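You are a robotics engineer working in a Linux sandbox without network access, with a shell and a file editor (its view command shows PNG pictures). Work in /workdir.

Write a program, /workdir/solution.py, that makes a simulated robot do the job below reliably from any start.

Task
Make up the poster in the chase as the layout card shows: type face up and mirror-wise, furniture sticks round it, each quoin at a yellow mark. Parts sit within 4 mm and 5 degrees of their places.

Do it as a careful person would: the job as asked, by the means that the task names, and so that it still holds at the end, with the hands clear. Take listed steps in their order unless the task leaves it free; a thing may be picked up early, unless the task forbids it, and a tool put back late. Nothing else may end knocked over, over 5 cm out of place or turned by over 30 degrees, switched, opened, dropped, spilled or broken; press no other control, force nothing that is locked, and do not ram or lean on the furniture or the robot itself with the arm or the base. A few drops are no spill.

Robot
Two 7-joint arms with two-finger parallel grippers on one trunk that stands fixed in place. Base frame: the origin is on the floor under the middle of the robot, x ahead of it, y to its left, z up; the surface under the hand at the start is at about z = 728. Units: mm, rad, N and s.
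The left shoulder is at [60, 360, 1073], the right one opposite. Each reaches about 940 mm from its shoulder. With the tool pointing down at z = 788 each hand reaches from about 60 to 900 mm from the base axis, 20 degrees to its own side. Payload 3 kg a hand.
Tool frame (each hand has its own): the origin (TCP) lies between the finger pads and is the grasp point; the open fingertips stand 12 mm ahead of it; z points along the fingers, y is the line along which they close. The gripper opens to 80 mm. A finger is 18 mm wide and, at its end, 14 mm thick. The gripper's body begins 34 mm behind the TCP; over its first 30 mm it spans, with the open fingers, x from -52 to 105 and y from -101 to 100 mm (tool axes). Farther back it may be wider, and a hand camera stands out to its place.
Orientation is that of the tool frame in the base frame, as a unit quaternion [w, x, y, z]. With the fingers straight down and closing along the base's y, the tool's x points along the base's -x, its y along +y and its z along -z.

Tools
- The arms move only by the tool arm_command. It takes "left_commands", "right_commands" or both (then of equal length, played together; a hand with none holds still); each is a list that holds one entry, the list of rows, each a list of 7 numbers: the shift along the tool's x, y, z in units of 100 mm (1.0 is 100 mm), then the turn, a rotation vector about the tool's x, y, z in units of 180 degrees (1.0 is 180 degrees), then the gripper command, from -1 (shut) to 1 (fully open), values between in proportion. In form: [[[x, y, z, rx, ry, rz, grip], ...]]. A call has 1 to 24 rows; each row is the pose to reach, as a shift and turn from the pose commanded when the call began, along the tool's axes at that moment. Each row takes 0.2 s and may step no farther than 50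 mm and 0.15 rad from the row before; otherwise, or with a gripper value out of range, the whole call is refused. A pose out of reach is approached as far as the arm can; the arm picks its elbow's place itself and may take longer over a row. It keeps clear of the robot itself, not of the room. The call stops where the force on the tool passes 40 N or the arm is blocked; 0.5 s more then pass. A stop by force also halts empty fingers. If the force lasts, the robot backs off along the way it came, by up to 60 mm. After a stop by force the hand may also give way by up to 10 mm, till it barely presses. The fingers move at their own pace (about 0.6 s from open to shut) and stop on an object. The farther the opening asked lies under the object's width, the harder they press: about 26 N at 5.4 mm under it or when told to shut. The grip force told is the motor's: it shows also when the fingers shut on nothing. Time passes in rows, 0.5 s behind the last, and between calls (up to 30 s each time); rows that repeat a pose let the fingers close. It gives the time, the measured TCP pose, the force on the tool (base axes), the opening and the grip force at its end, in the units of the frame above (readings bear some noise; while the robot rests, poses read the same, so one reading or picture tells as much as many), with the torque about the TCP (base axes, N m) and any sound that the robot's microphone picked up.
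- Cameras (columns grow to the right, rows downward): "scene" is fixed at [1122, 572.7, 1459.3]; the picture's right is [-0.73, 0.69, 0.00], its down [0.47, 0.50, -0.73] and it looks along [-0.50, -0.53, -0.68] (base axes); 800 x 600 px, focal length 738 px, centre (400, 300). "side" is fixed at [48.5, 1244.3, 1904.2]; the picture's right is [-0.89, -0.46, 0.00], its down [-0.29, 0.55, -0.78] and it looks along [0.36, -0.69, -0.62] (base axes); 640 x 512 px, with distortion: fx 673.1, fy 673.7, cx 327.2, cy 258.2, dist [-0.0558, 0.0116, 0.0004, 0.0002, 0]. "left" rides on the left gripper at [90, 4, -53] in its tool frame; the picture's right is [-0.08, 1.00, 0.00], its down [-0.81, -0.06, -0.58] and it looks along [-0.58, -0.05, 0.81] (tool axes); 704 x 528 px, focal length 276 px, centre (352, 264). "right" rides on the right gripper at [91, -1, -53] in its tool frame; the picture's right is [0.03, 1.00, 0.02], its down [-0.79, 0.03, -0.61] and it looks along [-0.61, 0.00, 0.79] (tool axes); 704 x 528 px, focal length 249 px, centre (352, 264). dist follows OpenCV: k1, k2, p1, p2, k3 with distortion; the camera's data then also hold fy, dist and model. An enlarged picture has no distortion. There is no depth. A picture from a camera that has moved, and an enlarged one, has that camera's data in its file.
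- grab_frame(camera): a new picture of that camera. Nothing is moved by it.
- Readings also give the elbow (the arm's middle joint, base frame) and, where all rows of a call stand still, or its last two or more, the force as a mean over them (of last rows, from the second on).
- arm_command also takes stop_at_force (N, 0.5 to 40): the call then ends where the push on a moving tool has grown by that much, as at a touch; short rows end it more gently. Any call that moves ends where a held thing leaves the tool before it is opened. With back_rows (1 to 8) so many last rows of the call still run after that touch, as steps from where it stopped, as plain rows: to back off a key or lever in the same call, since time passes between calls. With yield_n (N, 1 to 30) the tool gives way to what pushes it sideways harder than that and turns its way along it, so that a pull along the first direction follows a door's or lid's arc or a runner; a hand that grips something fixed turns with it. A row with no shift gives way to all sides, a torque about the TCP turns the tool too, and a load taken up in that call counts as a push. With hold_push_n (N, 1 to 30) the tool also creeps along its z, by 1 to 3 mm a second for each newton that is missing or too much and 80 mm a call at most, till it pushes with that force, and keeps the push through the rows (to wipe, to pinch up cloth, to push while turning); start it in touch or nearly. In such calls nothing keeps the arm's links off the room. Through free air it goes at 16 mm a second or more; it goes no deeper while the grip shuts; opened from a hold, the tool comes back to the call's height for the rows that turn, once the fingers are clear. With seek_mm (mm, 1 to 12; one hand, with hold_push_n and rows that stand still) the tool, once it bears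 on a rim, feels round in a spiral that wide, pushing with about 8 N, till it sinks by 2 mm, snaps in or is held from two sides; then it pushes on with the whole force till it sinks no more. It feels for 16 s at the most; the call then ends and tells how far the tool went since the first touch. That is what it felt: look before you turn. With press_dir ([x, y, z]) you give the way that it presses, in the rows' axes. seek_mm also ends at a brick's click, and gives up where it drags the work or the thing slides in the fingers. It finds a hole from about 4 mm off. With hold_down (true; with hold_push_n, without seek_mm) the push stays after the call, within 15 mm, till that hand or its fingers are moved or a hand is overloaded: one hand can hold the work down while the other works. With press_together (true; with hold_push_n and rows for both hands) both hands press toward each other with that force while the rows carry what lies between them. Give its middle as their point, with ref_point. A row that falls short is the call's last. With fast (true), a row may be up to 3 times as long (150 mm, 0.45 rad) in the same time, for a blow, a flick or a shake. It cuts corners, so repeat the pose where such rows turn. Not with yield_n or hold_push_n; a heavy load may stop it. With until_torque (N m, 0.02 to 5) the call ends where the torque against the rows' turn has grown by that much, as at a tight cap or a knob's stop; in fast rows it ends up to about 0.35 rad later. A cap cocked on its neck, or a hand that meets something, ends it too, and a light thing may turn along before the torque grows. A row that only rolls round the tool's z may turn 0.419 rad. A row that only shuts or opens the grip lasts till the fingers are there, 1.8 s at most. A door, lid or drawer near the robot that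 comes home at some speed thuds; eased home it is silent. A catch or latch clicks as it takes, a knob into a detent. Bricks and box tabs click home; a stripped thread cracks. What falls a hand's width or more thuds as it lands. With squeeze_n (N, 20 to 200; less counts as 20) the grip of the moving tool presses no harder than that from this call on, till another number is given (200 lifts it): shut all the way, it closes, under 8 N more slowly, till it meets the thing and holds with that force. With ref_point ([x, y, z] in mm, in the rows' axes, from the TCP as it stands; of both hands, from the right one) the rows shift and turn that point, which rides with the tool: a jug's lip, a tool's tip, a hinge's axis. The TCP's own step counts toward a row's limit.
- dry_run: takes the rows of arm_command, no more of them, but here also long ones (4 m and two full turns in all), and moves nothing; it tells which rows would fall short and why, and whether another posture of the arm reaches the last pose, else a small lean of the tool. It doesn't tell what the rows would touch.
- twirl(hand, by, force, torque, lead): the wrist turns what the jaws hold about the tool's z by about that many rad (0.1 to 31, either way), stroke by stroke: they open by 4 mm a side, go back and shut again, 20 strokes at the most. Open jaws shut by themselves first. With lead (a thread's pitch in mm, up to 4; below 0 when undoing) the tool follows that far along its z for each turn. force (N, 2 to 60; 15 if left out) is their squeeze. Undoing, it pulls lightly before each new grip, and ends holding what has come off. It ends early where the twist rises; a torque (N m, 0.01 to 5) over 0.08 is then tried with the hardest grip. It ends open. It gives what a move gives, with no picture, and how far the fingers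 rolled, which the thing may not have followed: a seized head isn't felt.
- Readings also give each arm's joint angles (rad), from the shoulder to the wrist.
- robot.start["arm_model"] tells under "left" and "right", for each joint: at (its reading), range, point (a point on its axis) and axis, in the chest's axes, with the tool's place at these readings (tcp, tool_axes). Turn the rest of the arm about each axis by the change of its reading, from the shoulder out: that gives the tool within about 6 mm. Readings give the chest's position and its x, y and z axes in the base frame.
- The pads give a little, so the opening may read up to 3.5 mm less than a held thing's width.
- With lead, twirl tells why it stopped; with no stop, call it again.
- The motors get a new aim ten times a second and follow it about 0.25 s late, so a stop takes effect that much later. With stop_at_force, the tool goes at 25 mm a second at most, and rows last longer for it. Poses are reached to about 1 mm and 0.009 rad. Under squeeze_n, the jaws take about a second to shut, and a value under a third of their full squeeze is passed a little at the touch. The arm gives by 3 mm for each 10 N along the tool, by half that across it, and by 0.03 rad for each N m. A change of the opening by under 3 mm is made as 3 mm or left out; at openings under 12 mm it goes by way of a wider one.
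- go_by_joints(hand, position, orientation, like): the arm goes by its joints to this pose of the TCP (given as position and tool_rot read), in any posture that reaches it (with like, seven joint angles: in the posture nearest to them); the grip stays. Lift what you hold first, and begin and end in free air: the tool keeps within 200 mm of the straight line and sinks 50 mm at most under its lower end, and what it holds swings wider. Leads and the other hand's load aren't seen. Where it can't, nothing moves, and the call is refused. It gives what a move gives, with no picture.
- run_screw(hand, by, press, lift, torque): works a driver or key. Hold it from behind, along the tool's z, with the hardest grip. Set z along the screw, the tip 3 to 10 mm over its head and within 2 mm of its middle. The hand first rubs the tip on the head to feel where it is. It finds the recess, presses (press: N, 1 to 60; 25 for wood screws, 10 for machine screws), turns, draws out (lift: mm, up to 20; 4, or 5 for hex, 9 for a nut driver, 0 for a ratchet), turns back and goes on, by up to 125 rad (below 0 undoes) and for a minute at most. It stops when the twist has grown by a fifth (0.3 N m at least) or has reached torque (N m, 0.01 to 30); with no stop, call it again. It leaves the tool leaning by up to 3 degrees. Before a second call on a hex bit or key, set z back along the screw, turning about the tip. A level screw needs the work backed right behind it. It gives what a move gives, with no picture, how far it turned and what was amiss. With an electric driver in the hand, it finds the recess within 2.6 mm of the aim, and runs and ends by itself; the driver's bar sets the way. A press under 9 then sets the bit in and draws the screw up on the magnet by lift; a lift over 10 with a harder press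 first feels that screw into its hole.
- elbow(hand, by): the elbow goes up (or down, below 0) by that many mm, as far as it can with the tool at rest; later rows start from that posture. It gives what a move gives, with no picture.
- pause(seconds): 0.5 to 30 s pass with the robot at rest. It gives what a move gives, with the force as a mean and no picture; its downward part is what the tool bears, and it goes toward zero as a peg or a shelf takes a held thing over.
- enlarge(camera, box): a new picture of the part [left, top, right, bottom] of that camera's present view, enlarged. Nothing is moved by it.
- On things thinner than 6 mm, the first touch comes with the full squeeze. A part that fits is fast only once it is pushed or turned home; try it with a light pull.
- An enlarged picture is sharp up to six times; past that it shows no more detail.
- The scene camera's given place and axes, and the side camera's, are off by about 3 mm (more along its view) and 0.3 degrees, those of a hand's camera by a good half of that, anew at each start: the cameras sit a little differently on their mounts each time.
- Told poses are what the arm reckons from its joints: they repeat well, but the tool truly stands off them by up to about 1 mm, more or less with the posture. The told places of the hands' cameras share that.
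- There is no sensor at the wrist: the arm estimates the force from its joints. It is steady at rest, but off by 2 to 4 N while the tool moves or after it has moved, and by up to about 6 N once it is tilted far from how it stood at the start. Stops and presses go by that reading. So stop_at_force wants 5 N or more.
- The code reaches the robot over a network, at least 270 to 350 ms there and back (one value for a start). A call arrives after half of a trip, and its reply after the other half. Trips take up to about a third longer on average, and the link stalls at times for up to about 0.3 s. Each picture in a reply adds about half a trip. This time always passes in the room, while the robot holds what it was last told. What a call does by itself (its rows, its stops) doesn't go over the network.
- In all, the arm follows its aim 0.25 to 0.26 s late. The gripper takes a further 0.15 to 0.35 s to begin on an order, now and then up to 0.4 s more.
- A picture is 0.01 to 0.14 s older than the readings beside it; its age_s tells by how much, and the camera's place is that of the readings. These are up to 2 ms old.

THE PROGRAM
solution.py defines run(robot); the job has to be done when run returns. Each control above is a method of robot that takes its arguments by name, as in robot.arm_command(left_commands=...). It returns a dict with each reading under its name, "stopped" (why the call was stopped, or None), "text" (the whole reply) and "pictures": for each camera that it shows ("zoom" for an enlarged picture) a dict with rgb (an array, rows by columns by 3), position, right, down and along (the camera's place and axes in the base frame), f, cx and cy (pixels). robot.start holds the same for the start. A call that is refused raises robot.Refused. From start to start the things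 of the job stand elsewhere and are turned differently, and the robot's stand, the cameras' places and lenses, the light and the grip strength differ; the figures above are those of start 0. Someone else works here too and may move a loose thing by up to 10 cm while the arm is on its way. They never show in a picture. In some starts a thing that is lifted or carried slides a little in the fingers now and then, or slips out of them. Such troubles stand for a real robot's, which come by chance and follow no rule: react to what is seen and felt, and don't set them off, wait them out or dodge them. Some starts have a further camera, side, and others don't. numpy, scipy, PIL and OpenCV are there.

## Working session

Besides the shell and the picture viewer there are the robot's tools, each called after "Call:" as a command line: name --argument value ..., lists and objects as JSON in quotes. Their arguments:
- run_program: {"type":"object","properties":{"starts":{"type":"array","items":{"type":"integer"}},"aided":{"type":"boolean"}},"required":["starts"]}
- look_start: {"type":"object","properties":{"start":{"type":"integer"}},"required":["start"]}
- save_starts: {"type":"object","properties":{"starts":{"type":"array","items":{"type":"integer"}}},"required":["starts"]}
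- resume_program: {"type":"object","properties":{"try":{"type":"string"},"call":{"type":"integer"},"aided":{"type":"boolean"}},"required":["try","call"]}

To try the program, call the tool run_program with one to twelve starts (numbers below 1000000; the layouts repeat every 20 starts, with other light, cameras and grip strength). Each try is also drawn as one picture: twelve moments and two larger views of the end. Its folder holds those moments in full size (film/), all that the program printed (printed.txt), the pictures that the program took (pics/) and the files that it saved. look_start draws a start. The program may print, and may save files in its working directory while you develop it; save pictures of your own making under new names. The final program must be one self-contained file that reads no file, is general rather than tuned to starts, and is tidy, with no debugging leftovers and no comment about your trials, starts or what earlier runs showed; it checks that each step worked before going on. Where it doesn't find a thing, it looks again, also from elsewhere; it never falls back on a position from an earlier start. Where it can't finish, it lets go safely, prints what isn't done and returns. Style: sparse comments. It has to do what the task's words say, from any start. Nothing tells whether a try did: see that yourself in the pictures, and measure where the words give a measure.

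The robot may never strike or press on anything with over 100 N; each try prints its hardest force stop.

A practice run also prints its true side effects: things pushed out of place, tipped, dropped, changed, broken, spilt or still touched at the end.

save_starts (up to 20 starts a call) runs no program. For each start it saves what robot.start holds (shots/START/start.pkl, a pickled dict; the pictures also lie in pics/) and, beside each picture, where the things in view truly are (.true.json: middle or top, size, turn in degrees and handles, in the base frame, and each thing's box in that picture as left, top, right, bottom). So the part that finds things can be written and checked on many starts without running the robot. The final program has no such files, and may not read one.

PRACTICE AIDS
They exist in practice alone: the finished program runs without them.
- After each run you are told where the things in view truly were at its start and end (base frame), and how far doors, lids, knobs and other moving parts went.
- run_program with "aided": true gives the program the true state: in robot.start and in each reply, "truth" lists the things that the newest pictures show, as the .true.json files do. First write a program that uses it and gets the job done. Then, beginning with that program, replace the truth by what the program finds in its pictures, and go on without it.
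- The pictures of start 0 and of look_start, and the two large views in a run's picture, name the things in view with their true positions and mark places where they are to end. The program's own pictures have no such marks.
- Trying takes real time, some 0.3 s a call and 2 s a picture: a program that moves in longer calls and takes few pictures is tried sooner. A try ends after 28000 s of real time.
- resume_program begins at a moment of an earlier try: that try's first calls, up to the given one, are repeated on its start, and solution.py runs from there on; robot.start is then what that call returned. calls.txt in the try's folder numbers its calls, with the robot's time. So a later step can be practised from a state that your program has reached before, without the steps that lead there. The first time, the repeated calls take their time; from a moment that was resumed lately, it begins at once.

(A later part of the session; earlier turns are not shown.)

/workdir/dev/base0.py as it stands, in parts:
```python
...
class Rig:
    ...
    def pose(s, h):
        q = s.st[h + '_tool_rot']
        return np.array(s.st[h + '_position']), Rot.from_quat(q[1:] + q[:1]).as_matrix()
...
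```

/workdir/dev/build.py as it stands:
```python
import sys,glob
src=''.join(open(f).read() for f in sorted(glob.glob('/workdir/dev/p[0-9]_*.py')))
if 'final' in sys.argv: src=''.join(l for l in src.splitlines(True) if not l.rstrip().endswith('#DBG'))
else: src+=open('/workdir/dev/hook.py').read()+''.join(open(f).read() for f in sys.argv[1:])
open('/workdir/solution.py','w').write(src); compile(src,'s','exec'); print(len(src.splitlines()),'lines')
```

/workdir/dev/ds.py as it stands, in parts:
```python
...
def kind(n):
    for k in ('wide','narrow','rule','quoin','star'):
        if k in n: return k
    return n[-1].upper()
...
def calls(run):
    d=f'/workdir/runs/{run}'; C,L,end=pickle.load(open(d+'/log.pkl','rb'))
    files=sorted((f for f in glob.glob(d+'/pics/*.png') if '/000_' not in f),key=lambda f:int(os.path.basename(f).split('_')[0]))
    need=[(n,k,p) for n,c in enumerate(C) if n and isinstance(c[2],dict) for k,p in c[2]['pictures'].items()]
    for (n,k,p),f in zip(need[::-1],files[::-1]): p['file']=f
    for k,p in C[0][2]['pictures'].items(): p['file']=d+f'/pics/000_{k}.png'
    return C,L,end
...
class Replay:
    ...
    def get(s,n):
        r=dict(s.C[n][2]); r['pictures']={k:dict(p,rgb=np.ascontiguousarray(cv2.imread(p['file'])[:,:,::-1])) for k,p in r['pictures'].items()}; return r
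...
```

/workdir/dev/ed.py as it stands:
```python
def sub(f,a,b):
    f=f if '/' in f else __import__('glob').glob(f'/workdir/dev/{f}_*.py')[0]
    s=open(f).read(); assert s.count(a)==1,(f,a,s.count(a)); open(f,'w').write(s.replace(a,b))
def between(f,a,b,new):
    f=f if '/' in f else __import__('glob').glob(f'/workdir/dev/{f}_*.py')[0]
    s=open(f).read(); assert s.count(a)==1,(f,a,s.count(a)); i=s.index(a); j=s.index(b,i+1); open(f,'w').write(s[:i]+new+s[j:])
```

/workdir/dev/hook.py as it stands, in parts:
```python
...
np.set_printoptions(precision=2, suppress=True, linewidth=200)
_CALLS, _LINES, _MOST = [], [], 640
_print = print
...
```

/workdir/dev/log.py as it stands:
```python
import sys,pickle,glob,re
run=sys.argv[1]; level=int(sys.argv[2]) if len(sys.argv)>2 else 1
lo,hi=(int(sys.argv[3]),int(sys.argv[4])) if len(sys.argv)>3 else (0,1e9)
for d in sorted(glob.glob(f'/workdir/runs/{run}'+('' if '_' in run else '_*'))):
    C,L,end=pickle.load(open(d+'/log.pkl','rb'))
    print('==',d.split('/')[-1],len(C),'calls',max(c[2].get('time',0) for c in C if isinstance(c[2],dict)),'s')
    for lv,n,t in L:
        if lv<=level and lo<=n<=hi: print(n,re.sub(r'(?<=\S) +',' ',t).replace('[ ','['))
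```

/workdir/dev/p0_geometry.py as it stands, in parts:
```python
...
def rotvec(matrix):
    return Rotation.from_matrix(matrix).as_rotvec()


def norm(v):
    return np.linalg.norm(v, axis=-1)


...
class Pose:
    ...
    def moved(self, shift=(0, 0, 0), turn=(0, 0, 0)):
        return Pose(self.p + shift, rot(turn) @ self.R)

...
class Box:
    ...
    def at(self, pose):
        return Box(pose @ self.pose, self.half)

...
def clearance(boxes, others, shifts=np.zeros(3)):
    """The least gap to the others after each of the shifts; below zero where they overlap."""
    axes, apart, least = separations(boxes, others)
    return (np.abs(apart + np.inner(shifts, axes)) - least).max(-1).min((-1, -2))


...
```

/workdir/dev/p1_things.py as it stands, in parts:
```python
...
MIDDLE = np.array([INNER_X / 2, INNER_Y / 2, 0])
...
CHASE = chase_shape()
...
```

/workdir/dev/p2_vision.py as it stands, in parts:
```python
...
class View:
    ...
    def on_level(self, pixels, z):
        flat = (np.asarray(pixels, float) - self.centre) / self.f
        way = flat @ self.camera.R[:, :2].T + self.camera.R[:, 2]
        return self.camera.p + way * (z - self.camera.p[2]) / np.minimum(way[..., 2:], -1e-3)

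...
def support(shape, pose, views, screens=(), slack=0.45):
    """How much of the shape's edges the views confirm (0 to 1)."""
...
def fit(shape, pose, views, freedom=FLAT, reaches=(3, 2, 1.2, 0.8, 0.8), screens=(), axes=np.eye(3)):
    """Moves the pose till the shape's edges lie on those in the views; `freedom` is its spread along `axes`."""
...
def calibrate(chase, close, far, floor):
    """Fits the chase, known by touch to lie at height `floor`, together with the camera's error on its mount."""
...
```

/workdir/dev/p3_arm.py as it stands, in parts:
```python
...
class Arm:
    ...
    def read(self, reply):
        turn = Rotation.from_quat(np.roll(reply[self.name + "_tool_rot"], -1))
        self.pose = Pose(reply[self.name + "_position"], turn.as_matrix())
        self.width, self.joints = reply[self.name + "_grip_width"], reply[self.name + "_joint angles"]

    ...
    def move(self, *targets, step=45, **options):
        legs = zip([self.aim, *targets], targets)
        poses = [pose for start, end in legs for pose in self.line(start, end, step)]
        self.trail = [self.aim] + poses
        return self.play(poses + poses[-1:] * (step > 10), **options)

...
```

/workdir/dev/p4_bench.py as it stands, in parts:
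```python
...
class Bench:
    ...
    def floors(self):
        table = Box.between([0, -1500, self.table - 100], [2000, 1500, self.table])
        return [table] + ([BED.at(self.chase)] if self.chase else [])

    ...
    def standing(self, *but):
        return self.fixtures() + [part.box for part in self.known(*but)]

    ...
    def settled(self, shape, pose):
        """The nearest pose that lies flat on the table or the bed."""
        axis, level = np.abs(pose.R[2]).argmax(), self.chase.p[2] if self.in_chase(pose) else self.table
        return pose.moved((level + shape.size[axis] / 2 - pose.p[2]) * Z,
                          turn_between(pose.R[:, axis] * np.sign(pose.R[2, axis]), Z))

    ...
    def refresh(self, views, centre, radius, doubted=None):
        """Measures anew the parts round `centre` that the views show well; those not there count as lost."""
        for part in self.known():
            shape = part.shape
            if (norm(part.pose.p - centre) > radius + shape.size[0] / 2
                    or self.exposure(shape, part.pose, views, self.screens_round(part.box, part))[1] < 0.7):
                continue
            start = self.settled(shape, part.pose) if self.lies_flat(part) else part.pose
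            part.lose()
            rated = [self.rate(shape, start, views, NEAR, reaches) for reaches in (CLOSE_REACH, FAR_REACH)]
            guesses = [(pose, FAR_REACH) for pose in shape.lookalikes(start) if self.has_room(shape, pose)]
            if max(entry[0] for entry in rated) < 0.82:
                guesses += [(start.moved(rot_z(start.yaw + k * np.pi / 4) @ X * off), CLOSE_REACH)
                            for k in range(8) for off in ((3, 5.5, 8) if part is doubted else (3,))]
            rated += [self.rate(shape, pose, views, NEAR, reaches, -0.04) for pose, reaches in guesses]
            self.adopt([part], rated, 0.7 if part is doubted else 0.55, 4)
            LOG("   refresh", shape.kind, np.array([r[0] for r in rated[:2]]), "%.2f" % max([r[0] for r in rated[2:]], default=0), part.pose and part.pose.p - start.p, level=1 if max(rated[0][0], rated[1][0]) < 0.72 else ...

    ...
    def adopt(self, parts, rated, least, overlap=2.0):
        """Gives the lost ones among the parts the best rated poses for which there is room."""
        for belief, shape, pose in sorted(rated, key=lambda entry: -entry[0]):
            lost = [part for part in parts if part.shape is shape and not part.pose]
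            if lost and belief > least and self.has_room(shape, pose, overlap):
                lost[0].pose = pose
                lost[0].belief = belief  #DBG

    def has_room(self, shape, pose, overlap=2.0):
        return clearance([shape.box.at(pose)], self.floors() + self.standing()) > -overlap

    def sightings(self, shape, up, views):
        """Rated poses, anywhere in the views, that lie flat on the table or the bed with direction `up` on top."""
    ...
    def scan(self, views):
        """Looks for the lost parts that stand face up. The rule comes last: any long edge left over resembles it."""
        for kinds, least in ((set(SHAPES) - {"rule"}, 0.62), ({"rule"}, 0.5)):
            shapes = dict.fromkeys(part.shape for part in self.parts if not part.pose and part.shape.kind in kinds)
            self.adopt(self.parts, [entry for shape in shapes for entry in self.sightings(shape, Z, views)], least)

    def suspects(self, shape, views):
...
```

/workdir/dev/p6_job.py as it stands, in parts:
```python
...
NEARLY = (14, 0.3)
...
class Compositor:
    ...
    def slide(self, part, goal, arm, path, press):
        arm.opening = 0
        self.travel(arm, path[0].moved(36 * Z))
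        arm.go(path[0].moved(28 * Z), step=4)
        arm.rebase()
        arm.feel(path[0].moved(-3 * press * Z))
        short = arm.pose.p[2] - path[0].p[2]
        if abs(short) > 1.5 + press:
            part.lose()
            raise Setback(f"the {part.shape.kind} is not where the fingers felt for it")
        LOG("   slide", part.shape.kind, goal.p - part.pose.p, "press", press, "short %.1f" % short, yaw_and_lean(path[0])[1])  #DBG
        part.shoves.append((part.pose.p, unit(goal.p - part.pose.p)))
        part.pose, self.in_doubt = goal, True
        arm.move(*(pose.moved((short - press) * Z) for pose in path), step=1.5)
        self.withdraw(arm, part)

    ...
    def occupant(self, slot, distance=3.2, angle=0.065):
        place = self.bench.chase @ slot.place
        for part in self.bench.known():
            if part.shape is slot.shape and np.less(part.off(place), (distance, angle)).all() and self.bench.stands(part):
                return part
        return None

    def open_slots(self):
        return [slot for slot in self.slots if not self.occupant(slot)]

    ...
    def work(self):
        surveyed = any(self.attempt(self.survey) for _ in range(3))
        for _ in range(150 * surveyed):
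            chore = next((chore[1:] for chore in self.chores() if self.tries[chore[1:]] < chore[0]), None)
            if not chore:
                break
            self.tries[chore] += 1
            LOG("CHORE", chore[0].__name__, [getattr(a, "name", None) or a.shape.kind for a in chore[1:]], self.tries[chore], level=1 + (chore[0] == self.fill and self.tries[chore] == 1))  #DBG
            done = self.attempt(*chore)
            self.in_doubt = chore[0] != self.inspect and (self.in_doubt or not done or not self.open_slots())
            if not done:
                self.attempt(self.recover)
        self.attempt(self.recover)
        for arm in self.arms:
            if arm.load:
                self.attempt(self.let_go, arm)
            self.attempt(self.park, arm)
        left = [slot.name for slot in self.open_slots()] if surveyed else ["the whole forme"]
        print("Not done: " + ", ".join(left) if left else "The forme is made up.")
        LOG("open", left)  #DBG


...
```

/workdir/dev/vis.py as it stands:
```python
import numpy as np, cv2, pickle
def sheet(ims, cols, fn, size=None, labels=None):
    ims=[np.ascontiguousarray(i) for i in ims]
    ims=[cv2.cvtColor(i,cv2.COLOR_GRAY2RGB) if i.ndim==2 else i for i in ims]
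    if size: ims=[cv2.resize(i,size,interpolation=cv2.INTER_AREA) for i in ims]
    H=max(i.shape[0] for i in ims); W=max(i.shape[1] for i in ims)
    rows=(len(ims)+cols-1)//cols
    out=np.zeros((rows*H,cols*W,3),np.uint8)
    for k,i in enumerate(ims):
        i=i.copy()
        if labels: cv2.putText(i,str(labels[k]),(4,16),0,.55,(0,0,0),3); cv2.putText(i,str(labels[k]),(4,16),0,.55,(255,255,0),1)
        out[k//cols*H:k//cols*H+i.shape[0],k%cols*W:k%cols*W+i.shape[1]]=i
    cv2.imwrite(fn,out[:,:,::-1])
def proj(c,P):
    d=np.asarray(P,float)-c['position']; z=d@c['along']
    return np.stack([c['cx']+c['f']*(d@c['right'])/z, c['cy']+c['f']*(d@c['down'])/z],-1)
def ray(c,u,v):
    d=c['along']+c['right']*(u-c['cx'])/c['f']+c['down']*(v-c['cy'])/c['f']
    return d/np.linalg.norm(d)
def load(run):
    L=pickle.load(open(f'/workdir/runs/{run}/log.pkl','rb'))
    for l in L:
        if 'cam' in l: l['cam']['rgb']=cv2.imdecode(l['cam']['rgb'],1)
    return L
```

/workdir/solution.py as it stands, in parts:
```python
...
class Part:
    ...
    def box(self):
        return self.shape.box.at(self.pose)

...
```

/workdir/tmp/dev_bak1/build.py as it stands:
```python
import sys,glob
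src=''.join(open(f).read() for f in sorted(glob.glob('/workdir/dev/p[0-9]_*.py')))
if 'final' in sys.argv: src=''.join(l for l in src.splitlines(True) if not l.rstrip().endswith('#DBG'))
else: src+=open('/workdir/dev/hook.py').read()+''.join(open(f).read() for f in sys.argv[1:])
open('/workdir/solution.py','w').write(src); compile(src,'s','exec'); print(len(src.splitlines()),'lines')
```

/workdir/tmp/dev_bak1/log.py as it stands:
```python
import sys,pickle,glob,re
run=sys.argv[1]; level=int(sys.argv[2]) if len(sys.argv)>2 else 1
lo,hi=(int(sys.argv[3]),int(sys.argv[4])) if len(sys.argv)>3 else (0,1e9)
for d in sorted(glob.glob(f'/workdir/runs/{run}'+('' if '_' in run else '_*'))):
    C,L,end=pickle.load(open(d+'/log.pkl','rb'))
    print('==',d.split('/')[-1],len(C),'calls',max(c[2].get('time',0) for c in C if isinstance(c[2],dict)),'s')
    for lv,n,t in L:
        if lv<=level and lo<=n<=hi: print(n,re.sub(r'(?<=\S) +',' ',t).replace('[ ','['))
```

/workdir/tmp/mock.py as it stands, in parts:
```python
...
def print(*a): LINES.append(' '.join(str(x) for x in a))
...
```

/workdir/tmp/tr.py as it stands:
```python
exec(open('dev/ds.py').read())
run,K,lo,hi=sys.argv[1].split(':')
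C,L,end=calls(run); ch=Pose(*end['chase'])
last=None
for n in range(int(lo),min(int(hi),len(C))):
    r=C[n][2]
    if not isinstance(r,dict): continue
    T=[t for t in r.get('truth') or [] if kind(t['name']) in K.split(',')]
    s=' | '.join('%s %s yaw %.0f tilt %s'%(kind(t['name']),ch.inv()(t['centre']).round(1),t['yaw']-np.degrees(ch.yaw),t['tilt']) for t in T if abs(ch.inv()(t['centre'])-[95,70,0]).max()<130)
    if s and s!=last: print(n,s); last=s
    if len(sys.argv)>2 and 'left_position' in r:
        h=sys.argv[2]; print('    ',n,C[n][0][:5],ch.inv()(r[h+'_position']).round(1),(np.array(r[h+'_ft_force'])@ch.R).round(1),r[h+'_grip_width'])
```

```bash
cd /workdir && sed -n '/^def locate/,/^def calibrate/p' dev/p2_vision.py; cat > tmp/c3.py <<'E'
src=open('tmp/c2.py').read().replace("rng=np","""_l=locate
def locate(c,v):
    p=_l(c,v); print('   ',p(MIDDLE)-c(MIDDLE),'%.2f'%support(CHASE,p,[v]),rotvec(p.R@c.R.T)*1000); return p
rng=np""",1)
exec(src)
E
python3 tmp/c3.py 2 runs/010_start1
```

```text
def locate(chase, view):
    """The chase as this view alone shows it; the many starts keep the fit from taking the bed's rim for a wall."""
    for step in (9, 7, 4):
        guesses = [fit(CHASE, chase.moved(shift), [view], (20, 20, 20, 0.002, 0.002, 0.5), (4, 3, 2, 1.5))
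                   for shift in itertools.product((-step, 0, step), repeat=3)]
        best = max(guesses, key=lambda pose: support(CHASE, pose, [view]))
        chase = Pose(best.p, rot_z(best.yaw))
    return best


def calibrate(chase, close, far, floor):
    [-2.36 -0.35  2.16] 0.90 [ 1.86 -0.72  0.93]
    [-1.7  -0.68  2.07] 0.83 [ 2.5  -0.52  1.17]
    [-0.87 -0.57  1.91] 0.85 [0.71 1.21 1.24]
    [ 1.08 -1.71  1.78] 0.86 [ 4.41 -6.08 -2.92]
    [-0.72 -2.67  1.64] 0.79 [ 6.06 -0.95 -2.03]
    [ 0.32 -5.07  1.51] 0.81 [-0.85  5.38 -2.94]
    [ 2.57 -4.55  2.43] 0.90 [ 0.66 -1.3   1.8 ]
    [ 3.48 -0.43  2.29] 0.83 [ 2.25 -1.    1.43]
    [-0.07  0.69  2.14] 0.85 [ 2.65 -0.26  2.18]
    [ 1.63 -4.13 -3.5 ] 0.89 [  2.26   0.21 -17.26]
    [ 1.84 -4.77 -3.78] 0.81 [  0.44  -0.84 -17.64]
    [ 3.33  8.32 -4.08] 0.57 [  0.27   1.25 -15.85]
    [-10.29  -4.48   2.91] 0.90 [ 3.01  1.13 -6.11]
    [-1.25 -8.46  2.84] 0.81 [ 1.14 -1.55 -5.96]
    [ 4.58 -0.74  2.63] 0.85 [ 0.77 -0.79 -6.07]
010_start1 right 0.82 0.82 [0.45 0.12 2.08] [ 1.28 -2.42 -0.26] 0.82/0.1 0.82/0.0 0.43/4.6 0.82/0.0
    [-1.66 -2.39  1.57] 0.92 [-0.55  0.41 -2.84]
    [-2.22  0.57  1.36] 0.87 [-0.24 -0.01 -1.95]
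    [0.61 2.03 1.13] 0.86 [ 0.14 -1.64 -1.73]
    [4.13 4.77 4.97] 0.94 [ 1.39 -1.22 -2.08]
    [ -3.08 -11.71  -9.19] 0.55 [2.47 0.6  0.57]
    [-9.71 10.78 -6.56] 0.57 [-1.57 -5.19 -1.93]
    [ 7.74  2.14 -3.52] 0.88 [  2.52  -3.96 -12.22]
    [ 8.47 -3.9  -3.81] 0.82 [ -3.57   0.07 -12.23]
    [ 2.83 -5.16 -3.93] 0.84 [ -2.42   2.11 -11.34]
    [-11.26   1.18  -6.2 ] 0.64 [-0.34  0.61  4.48]
    [-1.89 -4.69 -6.54] 0.86 [-0.47  0.79  3.85]
    [-7.93 -0.22 -6.74] 0.86 [0.85 0.03 4.44]
    [ 0.46 -8.05  4.84] 0.89 [-2.83 -2.57 -8.93]
    [-2.11 -7.15  4.56] 0.85 [-4.32  1.91 -7.79]
    [-1.72 -4.07  4.34] 0.85 [ 2.62  4.13 -7.48]
010_start1 left 0.85 0.85 [1.99 0.36 1.67] [-2.05  1.33 -0.43] 0.40/5.3 0.84/0.0 0.49/5.3 0.83/0.1
```

```bash
cd /workdir && cat > tmp/ed1.py <<'E'
exec(open('dev/ed.py').read())
between('p2','''def locate(chase, view):''','def calibrate(','''def locate(chase, view):
    """The chase as this view alone shows it. Starting from the marks keeps the fit off the bed's rim."""
    shifts = [view.on_level(spot, mark[2] + lift) - mark
              for spot in yellow_spots(view) for mark in chase(MARKS) for lift in range(-12, 13, 2)]
    guesses = [fit(CHASE, chase.moved(shift), [view], (20, 20, 20, 0.005, 0.005, 0.5), (5, 4, 3, 2, 1.5))
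               for shift in [np.zeros(3)] + shifts if norm(shift) < 35]
    return max(guesses, key=lambda pose: support(CHASE, pose, [view]))


''')
E
python3 tmp/ed1.py; (timeout 570 python3 tmp/c2.py 1 runs/015_* > tmp/o1.txt 2>&1 & timeout 570 python3 tmp/c2.py 2 runs/010_* runs/014_* > tmp/o2.txt 2>&1; wait); cat tmp/o1.txt tmp/o2.txt | awk '{print $1,$2,$3,$(NF-3),$(NF-2),$(NF-1),$NF}'
```

```text
015_start10 right 0.86 0.86/0.0 0.86/0.0 0.86/0.0 0.86/0.0
015_start10 left 0.88 0.88/0.1 0.88/0.1 0.87/0.1 0.88/0.0
015_start13 right 0.88 0.88/0.1 0.88/0.1 0.88/0.1 0.88/0.1
015_start13 left 0.86 0.85/0.0 0.86/0.0 0.86/0.1 0.86/0.0
015_start14 right 0.91 0.91/0.1 0.91/0.1 0.91/0.1 0.91/0.0
015_start14 left 0.90 0.90/0.0 0.90/0.1 0.90/0.1 0.89/0.0
015_start15 right 0.88 0.88/0.2 0.88/0.1 0.88/0.2 0.87/0.2
015_start15 left 0.83 0.83/0.1 0.83/0.0 0.84/0.1 0.83/0.1
015_start16 right 0.89 0.89/0.0 0.89/0.1 0.90/0.1 0.88/0.1
015_start16 left 0.86 0.86/0.0 0.87/0.1 0.86/0.1 0.86/0.0
015_start17 right 0.90 0.90/0.0 0.89/0.1 0.89/0.0 0.90/0.0
015_start17 left 0.86 0.86/0.0 0.86/0.1 0.86/0.0 0.86/0.0
015_start18 right 0.87 0.87/0.1 0.86/0.1 0.87/0.1 0.87/0.0
015_start18 left 0.89 0.90/0.0 0.90/0.0 0.89/0.0 0.90/0.0
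015_start19 right 0.83 0.83/0.1 0.83/0.0 0.83/0.1 0.84/0.1
015_start19 left 0.88 0.88/0.2 0.87/0.1 0.88/0.1 0.88/0.2
010_start1 right 0.82 0.82/0.1 0.82/0.0 0.83/0.1 0.82/0.0
010_start1 left 0.85 0.84/0.1 0.84/0.0 0.85/0.1 0.83/0.1
010_start4 right 0.91 0.91/0.1 0.91/0.0 0.91/0.0 0.91/0.0
010_start4 left 0.86 0.86/0.1 0.86/0.0 0.86/0.0 0.86/0.0
010_start5 right 0.84 0.84/0.1 0.84/0.0 0.85/0.1 0.85/0.1
010_start5 left 0.88 0.88/0.0 0.88/0.1 0.88/0.1 0.89/0.1
010_start6 right 0.88 0.87/0.1 0.88/0.1 0.88/0.1 0.88/0.1
010_start6 left 0.86 0.86/0.1 0.87/0.1 0.86/0.1 0.85/0.1
010_start7 right 0.86 0.86/0.0 0.86/0.0 0.86/0.1 0.86/0.0
010_start7 left 0.83 0.83/0.1 0.83/0.0 0.83/0.1 0.82/0.1
010_start8 right 0.87 0.88/0.1 0.87/0.0 0.87/0.0 0.88/0.1
010_start8 left 0.88 0.88/0.1 0.88/0.1 0.88/0.0 0.88/0.1
014_start10 right 0.89 0.89/0.1 0.90/0.1 0.88/0.2 0.89/0.0
014_start10 left 0.86 0.87/0.1 0.87/0.1 0.87/0.0 0.86/0.1
014_start11 right 0.90 0.91/0.0 0.90/0.1 0.90/0.1 0.90/0.1
014_start11 left 0.90 0.89/0.0 0.89/0.0 0.89/0.1 0.89/0.0
014_start2 right 0.88 0.88/0.0 0.88/0.1 0.88/0.1 0.88/0.1
014_start2 left 0.85 0.85/0.1 0.86/0.1 0.85/0.1 0.85/0.0
014_start9 right 0.90 0.90/0.0 0.90/0.1 0.91/0.0 0.89/0.1
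014_start9 left 0.86 0.85/0.1 0.85/0.1 0.84/0.1 0.85/0.0
```

```bash
cd /workdir && cat > tmp/tr2.py <<'E'
exec(open('dev/ds.py').read())
run,K,lo,hi=sys.argv[1].split(':'); h=sys.argv[2]
C,L,end=calls(run)
for n in range(int(lo),min(int(hi),len(C))):
    r=C[n][2]
    if not isinstance(r,dict) or 'left_position' not in r: continue
    T=[t for t in r.get('truth') or [] if kind(t['name']) in K.split(',')]
    print(n,r[h+'_position'],r[h+'_ft_force'],r[h+'_grip_width'],np.round(r[h+'_joint angles'],2) if len(sys.argv)>3 else '',' | '.join('%s %s %s'%(t['centre'],t['yaw'],t['tilt']) for t in T))
E
python3 tmp/tr2.py 015_start10:wide:62:72 right j; python3 tmp/tr.py 015_start19:rule:170:330; python3 tmp/tr.py 015_start17:narrow,P,S:320:400;  python3 dev/log.py 015_start14 3 40 46 | cut -c1-150; python3 dev/log.py 015_start19 3 300 313 | cut -c1-150
```

```text
62 [734.9, -127.1, 794.4] [0.5, 1.6, -1.1] 0.0 [ 0.29  0.87  0.06  1.48 -0.06  0.79  0.24] [734.0, -128.0, 738.0] -83.0 0 | [600.0, 126.0, 744.0] -3.0 0
63 [735.0, -127.3, 794.6] [0.7, 1.5, -1.2] 0.0 [ 0.29  0.87  0.06  1.48 -0.06  0.79  0.24] [734.0, -128.0, 738.0] -83.0 0 | [600.0, 126.0, 744.0] -3.0 0
64 [735.6, -126.9, 786.9] [0.7, 1.5, 0.3] 0.0 [ 0.29  0.89  0.06  1.47 -0.06  0.78  0.24] [734.0, -128.0, 738.0] -83.0 0 | [600.0, 126.0, 744.0] -3.0 0
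65 [735.1, -128.0, 758.7] [1.4, 1.6, 0.8] 0.0 [ 0.29  0.95  0.05  1.45 -0.06  0.74  0.25] [734.0, -128.0, 738.0] -83.0 0 | [600.0, 126.0, 744.0] -3.0 0
66 [717.1, -149.9, 758.4] [2.8, 0.7, 5.0] 0.0 [ 0.26  0.88  0.05  1.58 -0.06  0.68  0.23] [716.0, -150.0, 738.0] -83.0 0 | [600.0, 126.0, 744.0] -3.0 0
67 [696.7, -175.7, 758.6] [2.9, 4.4, 9.2] 0.0 [ 0.23  0.81  0.05  1.72 -0.06  0.61  0.2 ] [696.0, -176.0, 738.0] -83.0 0 | [600.0, 126.0, 744.0] -3.0 0
68 [692.4, -182.4, 758.7] [3.7, 4.1, 14.4] 0.0 [ 0.22  0.8   0.05  1.75 -0.06  0.6   0.19] [691.0, -183.0, 738.0] -83.0 0 | [600.0, 126.0, 744.0] -3.0 0
69 [689.2, -185.0, 769.6] [1.3, -0.8, -0.5] 0.0 [ 0.22  0.76  0.05  1.77 -0.06  0.62  0.19] [688.0, -185.0, 738.0] -83.0 0 | [600.0, 126.0, 744.0] -3.0 0
70 [689.5, -185.3, 804.3] [1.0, 0.2, -0.2] 79.7 [ 0.22  0.69  0.05  1.79 -0.06  0.67  0.19] [688.0, -185.0, 738.0] -83.0 0 | [600.0, 126.0, 744.0] -3.0 0
183 rule [91.1 77.2 42.4] yaw -0 tilt 0
185 rule [92.8 74.1 45.4] yaw -0 tilt 0
186 rule [92.  74.5 39.4] yaw -0 tilt 0
187 rule [92.4 73.2 19.4] yaw -0 tilt 1
188 rule [91.5 73.7 20.4] yaw -0 tilt 1
189 rule [91.5 75.9 19.4] yaw -0 tilt 1
190 rule [91.5 75.9 11.4] yaw -0 tilt 0
208 rule [91.5 75.9 11.4] yaw -0 tilt 1
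209 rule [91.5 75.9 11.4] yaw -0 tilt 0
229 rule [91.5 75.9 11.4] yaw 1 tilt 0
320 P [145.9  99.1  11.3] yaw -0 tilt 0 | S [146.9  51.7  11.3] yaw -0 tilt 0 | narrow [92.6 23.4  7.3] yaw 180 tilt 0
321 P [145.9  99.1  11.3] yaw -0 tilt 0 | S [146.9  51.7  11.3] yaw -0 tilt 0 | narrow [92.6 23.4  7.3] yaw 180 tilt 0 | narrow [167.   70.7  38.3] yaw 90 tilt 0
322 P [145.9  99.1  11.3] yaw -0 tilt 0 | S [146.9  51.7  11.3] yaw -0 tilt 0 | narrow [92.6 23.4  7.3] yaw 180 tilt 0 | narrow [166.   70.8  38.3] yaw 90 tilt 0
323 P [145.9  99.1  11.3] yaw -0 tilt 0 | S [146.9  51.7  11.3] yaw -0 tilt 0 | narrow [92.6 23.4  7.3] yaw 180 tilt 0 | narrow [171.1  71.3  41.3] yaw 90 tilt 0
324 P [145.9  99.1  11.3] yaw -0 tilt 0 | S [146.9  51.7  11.3] yaw -0 tilt 0 | narrow [92.6 23.4  7.3] yaw 180 tilt 0 | narrow [170.1  71.4  35.3] yaw 90 tilt 0
325 P [145.9  99.1  11.3] yaw -0 tilt 0 | S [146.9  51.7  11.3] yaw -0 tilt 0 | narrow [92.6 23.4  7.3] yaw 180 tilt 0 | narrow [170.   70.4  18.3] yaw 90 tilt 1
326 P [145.9  99.1  11.3] yaw -0 tilt 0 | S [146.8  50.7  11.3] yaw -0 tilt 0 | narrow [91.6 23.5  7.3] yaw 180 tilt 0 | narrow [168.   70.6  18.3] yaw 90 tilt 1
327 P [145.9  99.1  11.3] yaw -0 tilt 0 | S [146.8  50.7  11.3] yaw -0 tilt 0 | narrow [91.6 23.5  7.3] yaw 180 tilt 0 | narrow [169.   70.5   7.3] yaw 90 tilt 0
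366 P [145.9  99.1  11.3] yaw -0 tilt 0 | S [146.8  50.7  11.3] yaw -0 tilt 0 | narrow [91.6 23.5  7.3] yaw 180 tilt 0 | narrow [168.   70.6   7.3] yaw 90 tilt 0
== 015_start14 457 calls 947.7 s
42    play left the force on the tool changed by as much as [0.66 0.51 12.87] [0. 0. -0.]
43 calibrated left 741.50 -1.13 [617.91 44.42 741.36] [0.36 0.24 -0.95] [2.04 -1.3 1.23] 0.90 3
43 CHORE rearrange ['narrow'] 1
46    refresh wide [0.38 0.88] 0.84 [2.96 -0.12 0.04]
46    refresh narrow [0.94 0.94] 0.69 [0.87 0.47 -0.86]
== 015_start19 386 calls 809.7 s
305    chase [0.3 -0.05 -0.06] 0.87
305    refresh wide [0.92 0.88] 0.70 [-0.66 0.04 0.34]
305    refresh narrow [0.8 0.75] 0.74 [-0.86 0.06 0.84]
305    refresh rule [0.78 0.79] 0.81 [-3.16 1.04 -0.08]
305    refresh N [0.76 0.79] 0.61 [-0.59 0.68 0.75]
305    refresh I [0.62 0.62] 0.50 [0.09 0.17 0.41]
305    refresh R [0.77 0.77] 0.57 [0.05 -0.02 0.45]
305    refresh P [0.6 0.59] 0.55 [0.19 -0.27 0.18]
305    refresh star [0.86 0.87] 0.46 [0.99 0.17 -0.3 ]
305    refresh E [0.85 0.85] 0.00 [0.62 0.34 0.18]
305    refresh L [0.75 0.75] 0.56 [0.98 0.15 0.17]
305    refresh A [0.76 0.75] 0.65 [0.87 -0.29 0.04]
305    refresh S [0.69 0.7 ] 0.66 [-0.37 1.31 -0.11]
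305    refresh wide [0.89 0.89] 0.65 [0.41 0.27 0.46]
305    set foot stick [0.36 -0.84 0.72] 0.001
305 CHORE nudge ['rule', 'rule'] 1
308    play right the force on the tool changed by as much as [-0.17 0.2 9.94] [0. -0. 0.]
308    slide rule [3.68 1.47 0. ] press 3.2 short 0.3 [0. -0. 0.]
309    play right None [0.42 0.06 3.19] [-0. -0. -0.]
310    play right None [-0.4 -0.5 -3.6] [-0. -0. 0.]
312    chase [-0.03 -0.04 0.19] 0.89
312    refresh wide [0.81 0.81] 0.65 [-0.19 0.04 -0.03]
312    refresh narrow [0.93 0.93] 0.89 [0.22 -0.1 0.61]
312    refresh rule [0.6 0.69] 0.64 None
312    refresh T [0.74 0.74] 0.70 [0.82 0.18 -0.15]
312    refresh N [0.8 0.8] 0.76 [1.15 -0.07 -0.08]
312    refresh I [0.71 0.71] 0.63 [0.57 0.04 0.05]
312    refresh R [0.81 0.81] 0.63 [0.56 0.21 0.1 ]
312    refresh P [0.81 0.81] 0.76 [0.49 0.31 0. ]
312    refresh star [0.8 0.79] 0.44 [-0.09 0.13 -0.05]
312    refresh E [0.88 0.88] 0.58 [0.25 -0.04 -0.02]
312    refresh L [0.83 0.81] 0.62 [-0.08 0.18 0.22]
312    refresh A [0.85 0.85] 0.52 [0.1 0.39 -0.18]
312    refresh S [0.88 0.86] 0.77 [0.64 -0.84 0.45]
312    refresh wide [0.78 0.78] 0.74 [0.24 -0.3 0.41]
312 CHORE hunt ['rule'] 1
```

```bash
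cd /workdir && cat > tmp/ed1.py <<'E'
exec(open('dev/ed.py').read())
sub('p6','''        arm.move(*(pose.moved((short - press) * Z) for pose in path), step=1.5)
''','''        arm.move(*(pose.moved((short - press) * Z) for pose in path), step=1.5 + norm(path[-1].p - path[0].p) / 20)
''')
sub('p4','''            self.adopt(self.parts, [entry for shape in shapes for entry in self.sightings(shape, Z, views)], least)
''','''            rated = [entry for shape in shapes for entry in self.sightings(shape, Z, views)]
            self.adopt(self.parts, [(belief, shape, self.settled(shape, pose)) for belief, shape, pose in rated], least)
''')
sub('p4','''            self.adopt([part], rated, 0.7 if part is doubted else 0.55, 4)
''','''            rated = [(belief - 0.03 * max(self.overlap(shape, pose) - 1, 0), shape, pose) for belief, _, pose in rated]
            self.adopt([part], rated, 0.68 if part is doubted else 0.55, 4)
''')
sub('p4','''    def has_room(self, shape, pose, overlap=2.0):
        return clearance([shape.box.at(pose)], self.floors() + self.standing()) > -overlap
''','''    def overlap(self, shape, pose):
        return -clearance([shape.box.at(pose)], self.floors() + self.standing())

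    def has_room(self, shape, pose, overlap=2.0):
        return self.overlap(shape, pose) < overlap
''')
sub('p6','''            self.in_doubt = chore[0] != self.inspect and (self.in_doubt or not done or not self.open_slots())
''','''            surprised = not done or any(self.occupant(slot, *NEARLY) for slot in self.open_slots())
            self.in_doubt = chore[0] != self.inspect and (self.in_doubt or surprised or not self.open_slots())
''')
E
python3 tmp/ed1.py; cat tmp/e1.py; cat tmp/e2.py | head -20; cat dev/collect.py
```

```text
exec(open('dev/ds.py').read())
def LOG(*a,level=1): pass
B=collections.defaultdict(list); t0=time.time(); k=0
for d in cases(sys.argv[1],'refresh'):
    if d['n']>dict(zip('0134',(423,409,404,497))).get(d['run'][-1] if d['run'][:3]=='009' else '',1e9): continue
    b,V,T=restore(d); before={p:p.pose for p in b.known()}; e0={p:err(p,T) for p in b.known()}
    if len(V)>1 and norm(d['centre']-b.chase([95,70,0]))<150: b.align(V)
    b.refresh(V,d['centre'],d['radius']); k+=1
    for p,q in before.items():
        if p.pose is q: continue
        e=err(p,T)
        if not p.pose: print(d['run'],d['n'],len(V),p.shape.kind,'LOST; was off',e0[p] and (e0[p][0],np.round(e0[p][1:])))
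        else:
            B[p.shape.kind].append(p.belief)
            if p.belief<.74 or e and (norm(e[0])>2.3 or abs(e[1])>2.5): print(d['run'],d['n'],len(V),p.shape.kind,'%.2f'%p.belief,e and e[0],e and np.round(e[1:]))
for n,v in B.items(): print(n,len(v),np.percentile(v,[0,5,50]))
print((time.time()-t0)/k)
exec(open('dev/ds.py').read())
def LOG(*a,level=1): pass
rng=np.random.default_rng(int(sys.argv[2]))
for d in cases(sys.argv[1]):
    if len(d['views'])<2: continue
    if d['n']>dict(zip('0134',(423,409,404,497))).get(d['run'][-1] if d['run'][:3]=='009' else '',1e9): continue
    b,V,T=restore(d)
    if d['what']=='refresh':
        c=[p for p in b.known() if norm(p.pose.p-d['centre'])<80]
        if not c: continue
        p=c[rng.integers(len(c))]; p.lose(); p.last_seen=p.last_seen.moved([*rng.normal(0,20,2),30],rng.normal()*Z)
    else: p=b.parts[d['part']]
    if norm(p.last_seen.p-b.chase([95,70,0]))<150: b.align(V)
    t0=time.time(); b.scan_tumbled(p,V,.66); e=err(p,T)
    print(d['run'],d['n'],d['what'][:3],p.shape.kind,p.pose and '%.2f'%p.belief,e and e[0],e and np.round(e[1:]),'%.0fs'%(time.time()-t0),flush=True)
exec(open('/workdir/dev/ds.py').read())
def P(p): return p and (p.p.copy(),p.R.copy())
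for a in sys.argv[1:]:
    run,until=a.split(':'); out=[]
    ns={}; exec(compile(open(f'/workdir/runs/{run}/solution.py').read().split('# ======== development hook')[0],'sol','exec'),ns)
    R=Replay(run,int(until)); ns['LOG']=lambda *a,level=1: None; ns['print']=lambda *a: None
    look=ns['Arm'].look
    def keep(self,*a,**k):
        v=look(self,*a,**k); c=R.C[R.n][2]
        v.meta=dict(n=R.n,file=c['pictures']['zoom']['file'],camera=P(v.camera),f=v.f,centre=v.centre,screens=[(P(b.pose),b.half) for b in v.screens],grey=v.grey,truth=c.get('truth')); return v
    ns['Arm'].look=keep
    def wrap_(name):
        f=getattr(ns['Bench'],name)
        def g(b,*a):
            d=dict(what=name,run=run,n=R.n,chase=P(b.chase),card=P(b.card),table=b.table,ground=b.ground,parts=[(P(p.pose),P(p.last_seen)) for p in b.parts])
            if name=='refresh': d.update(views=[v.meta for v in a[0]],centre=a[1],radius=a[2])
            else: d.update(views=[v.meta for v in a[1]],part=b.parts.index(a[0]))
            out.append(d); return f(b,*a)
        setattr(ns['Bench'],name,g)
    wrap_('refresh'); wrap_('scan_tumbled')
    rh=ns['Compositor'].refit_hold
    def g2(job,arm,view):
        b=job.bench
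        out.append(dict(what='hold',run=run,n=R.n,chase=P(b.chase),card=P(b.card),table=b.table,ground=b.ground,parts=[(P(p.pose),P(p.last_seen)) for p in b.parts],views=[view.meta],kind=arm.load.shape.kind,tool=P(arm.pose),hold=P(arm.hold)))
        return rh(job,arm,view)
    ns['Compositor'].refit_hold=g2
    try: ns['Compositor'](R).work()
    except Done as e: print(run,e,len(out))
    pickle.dump(out,open(f'/workdir/tmp/set_{run}.pkl','wb'))
```

```bash
cd /workdir && sed -i 's/_MOST = \[\], \[\], 640/_MOST = [], [], 900/' dev/hook.py && python3 dev/build.py && timeout 100 python3 tmp/mock.py 0 "[16]"
```

```text
1715 lines
16 18s card 26.7 
```

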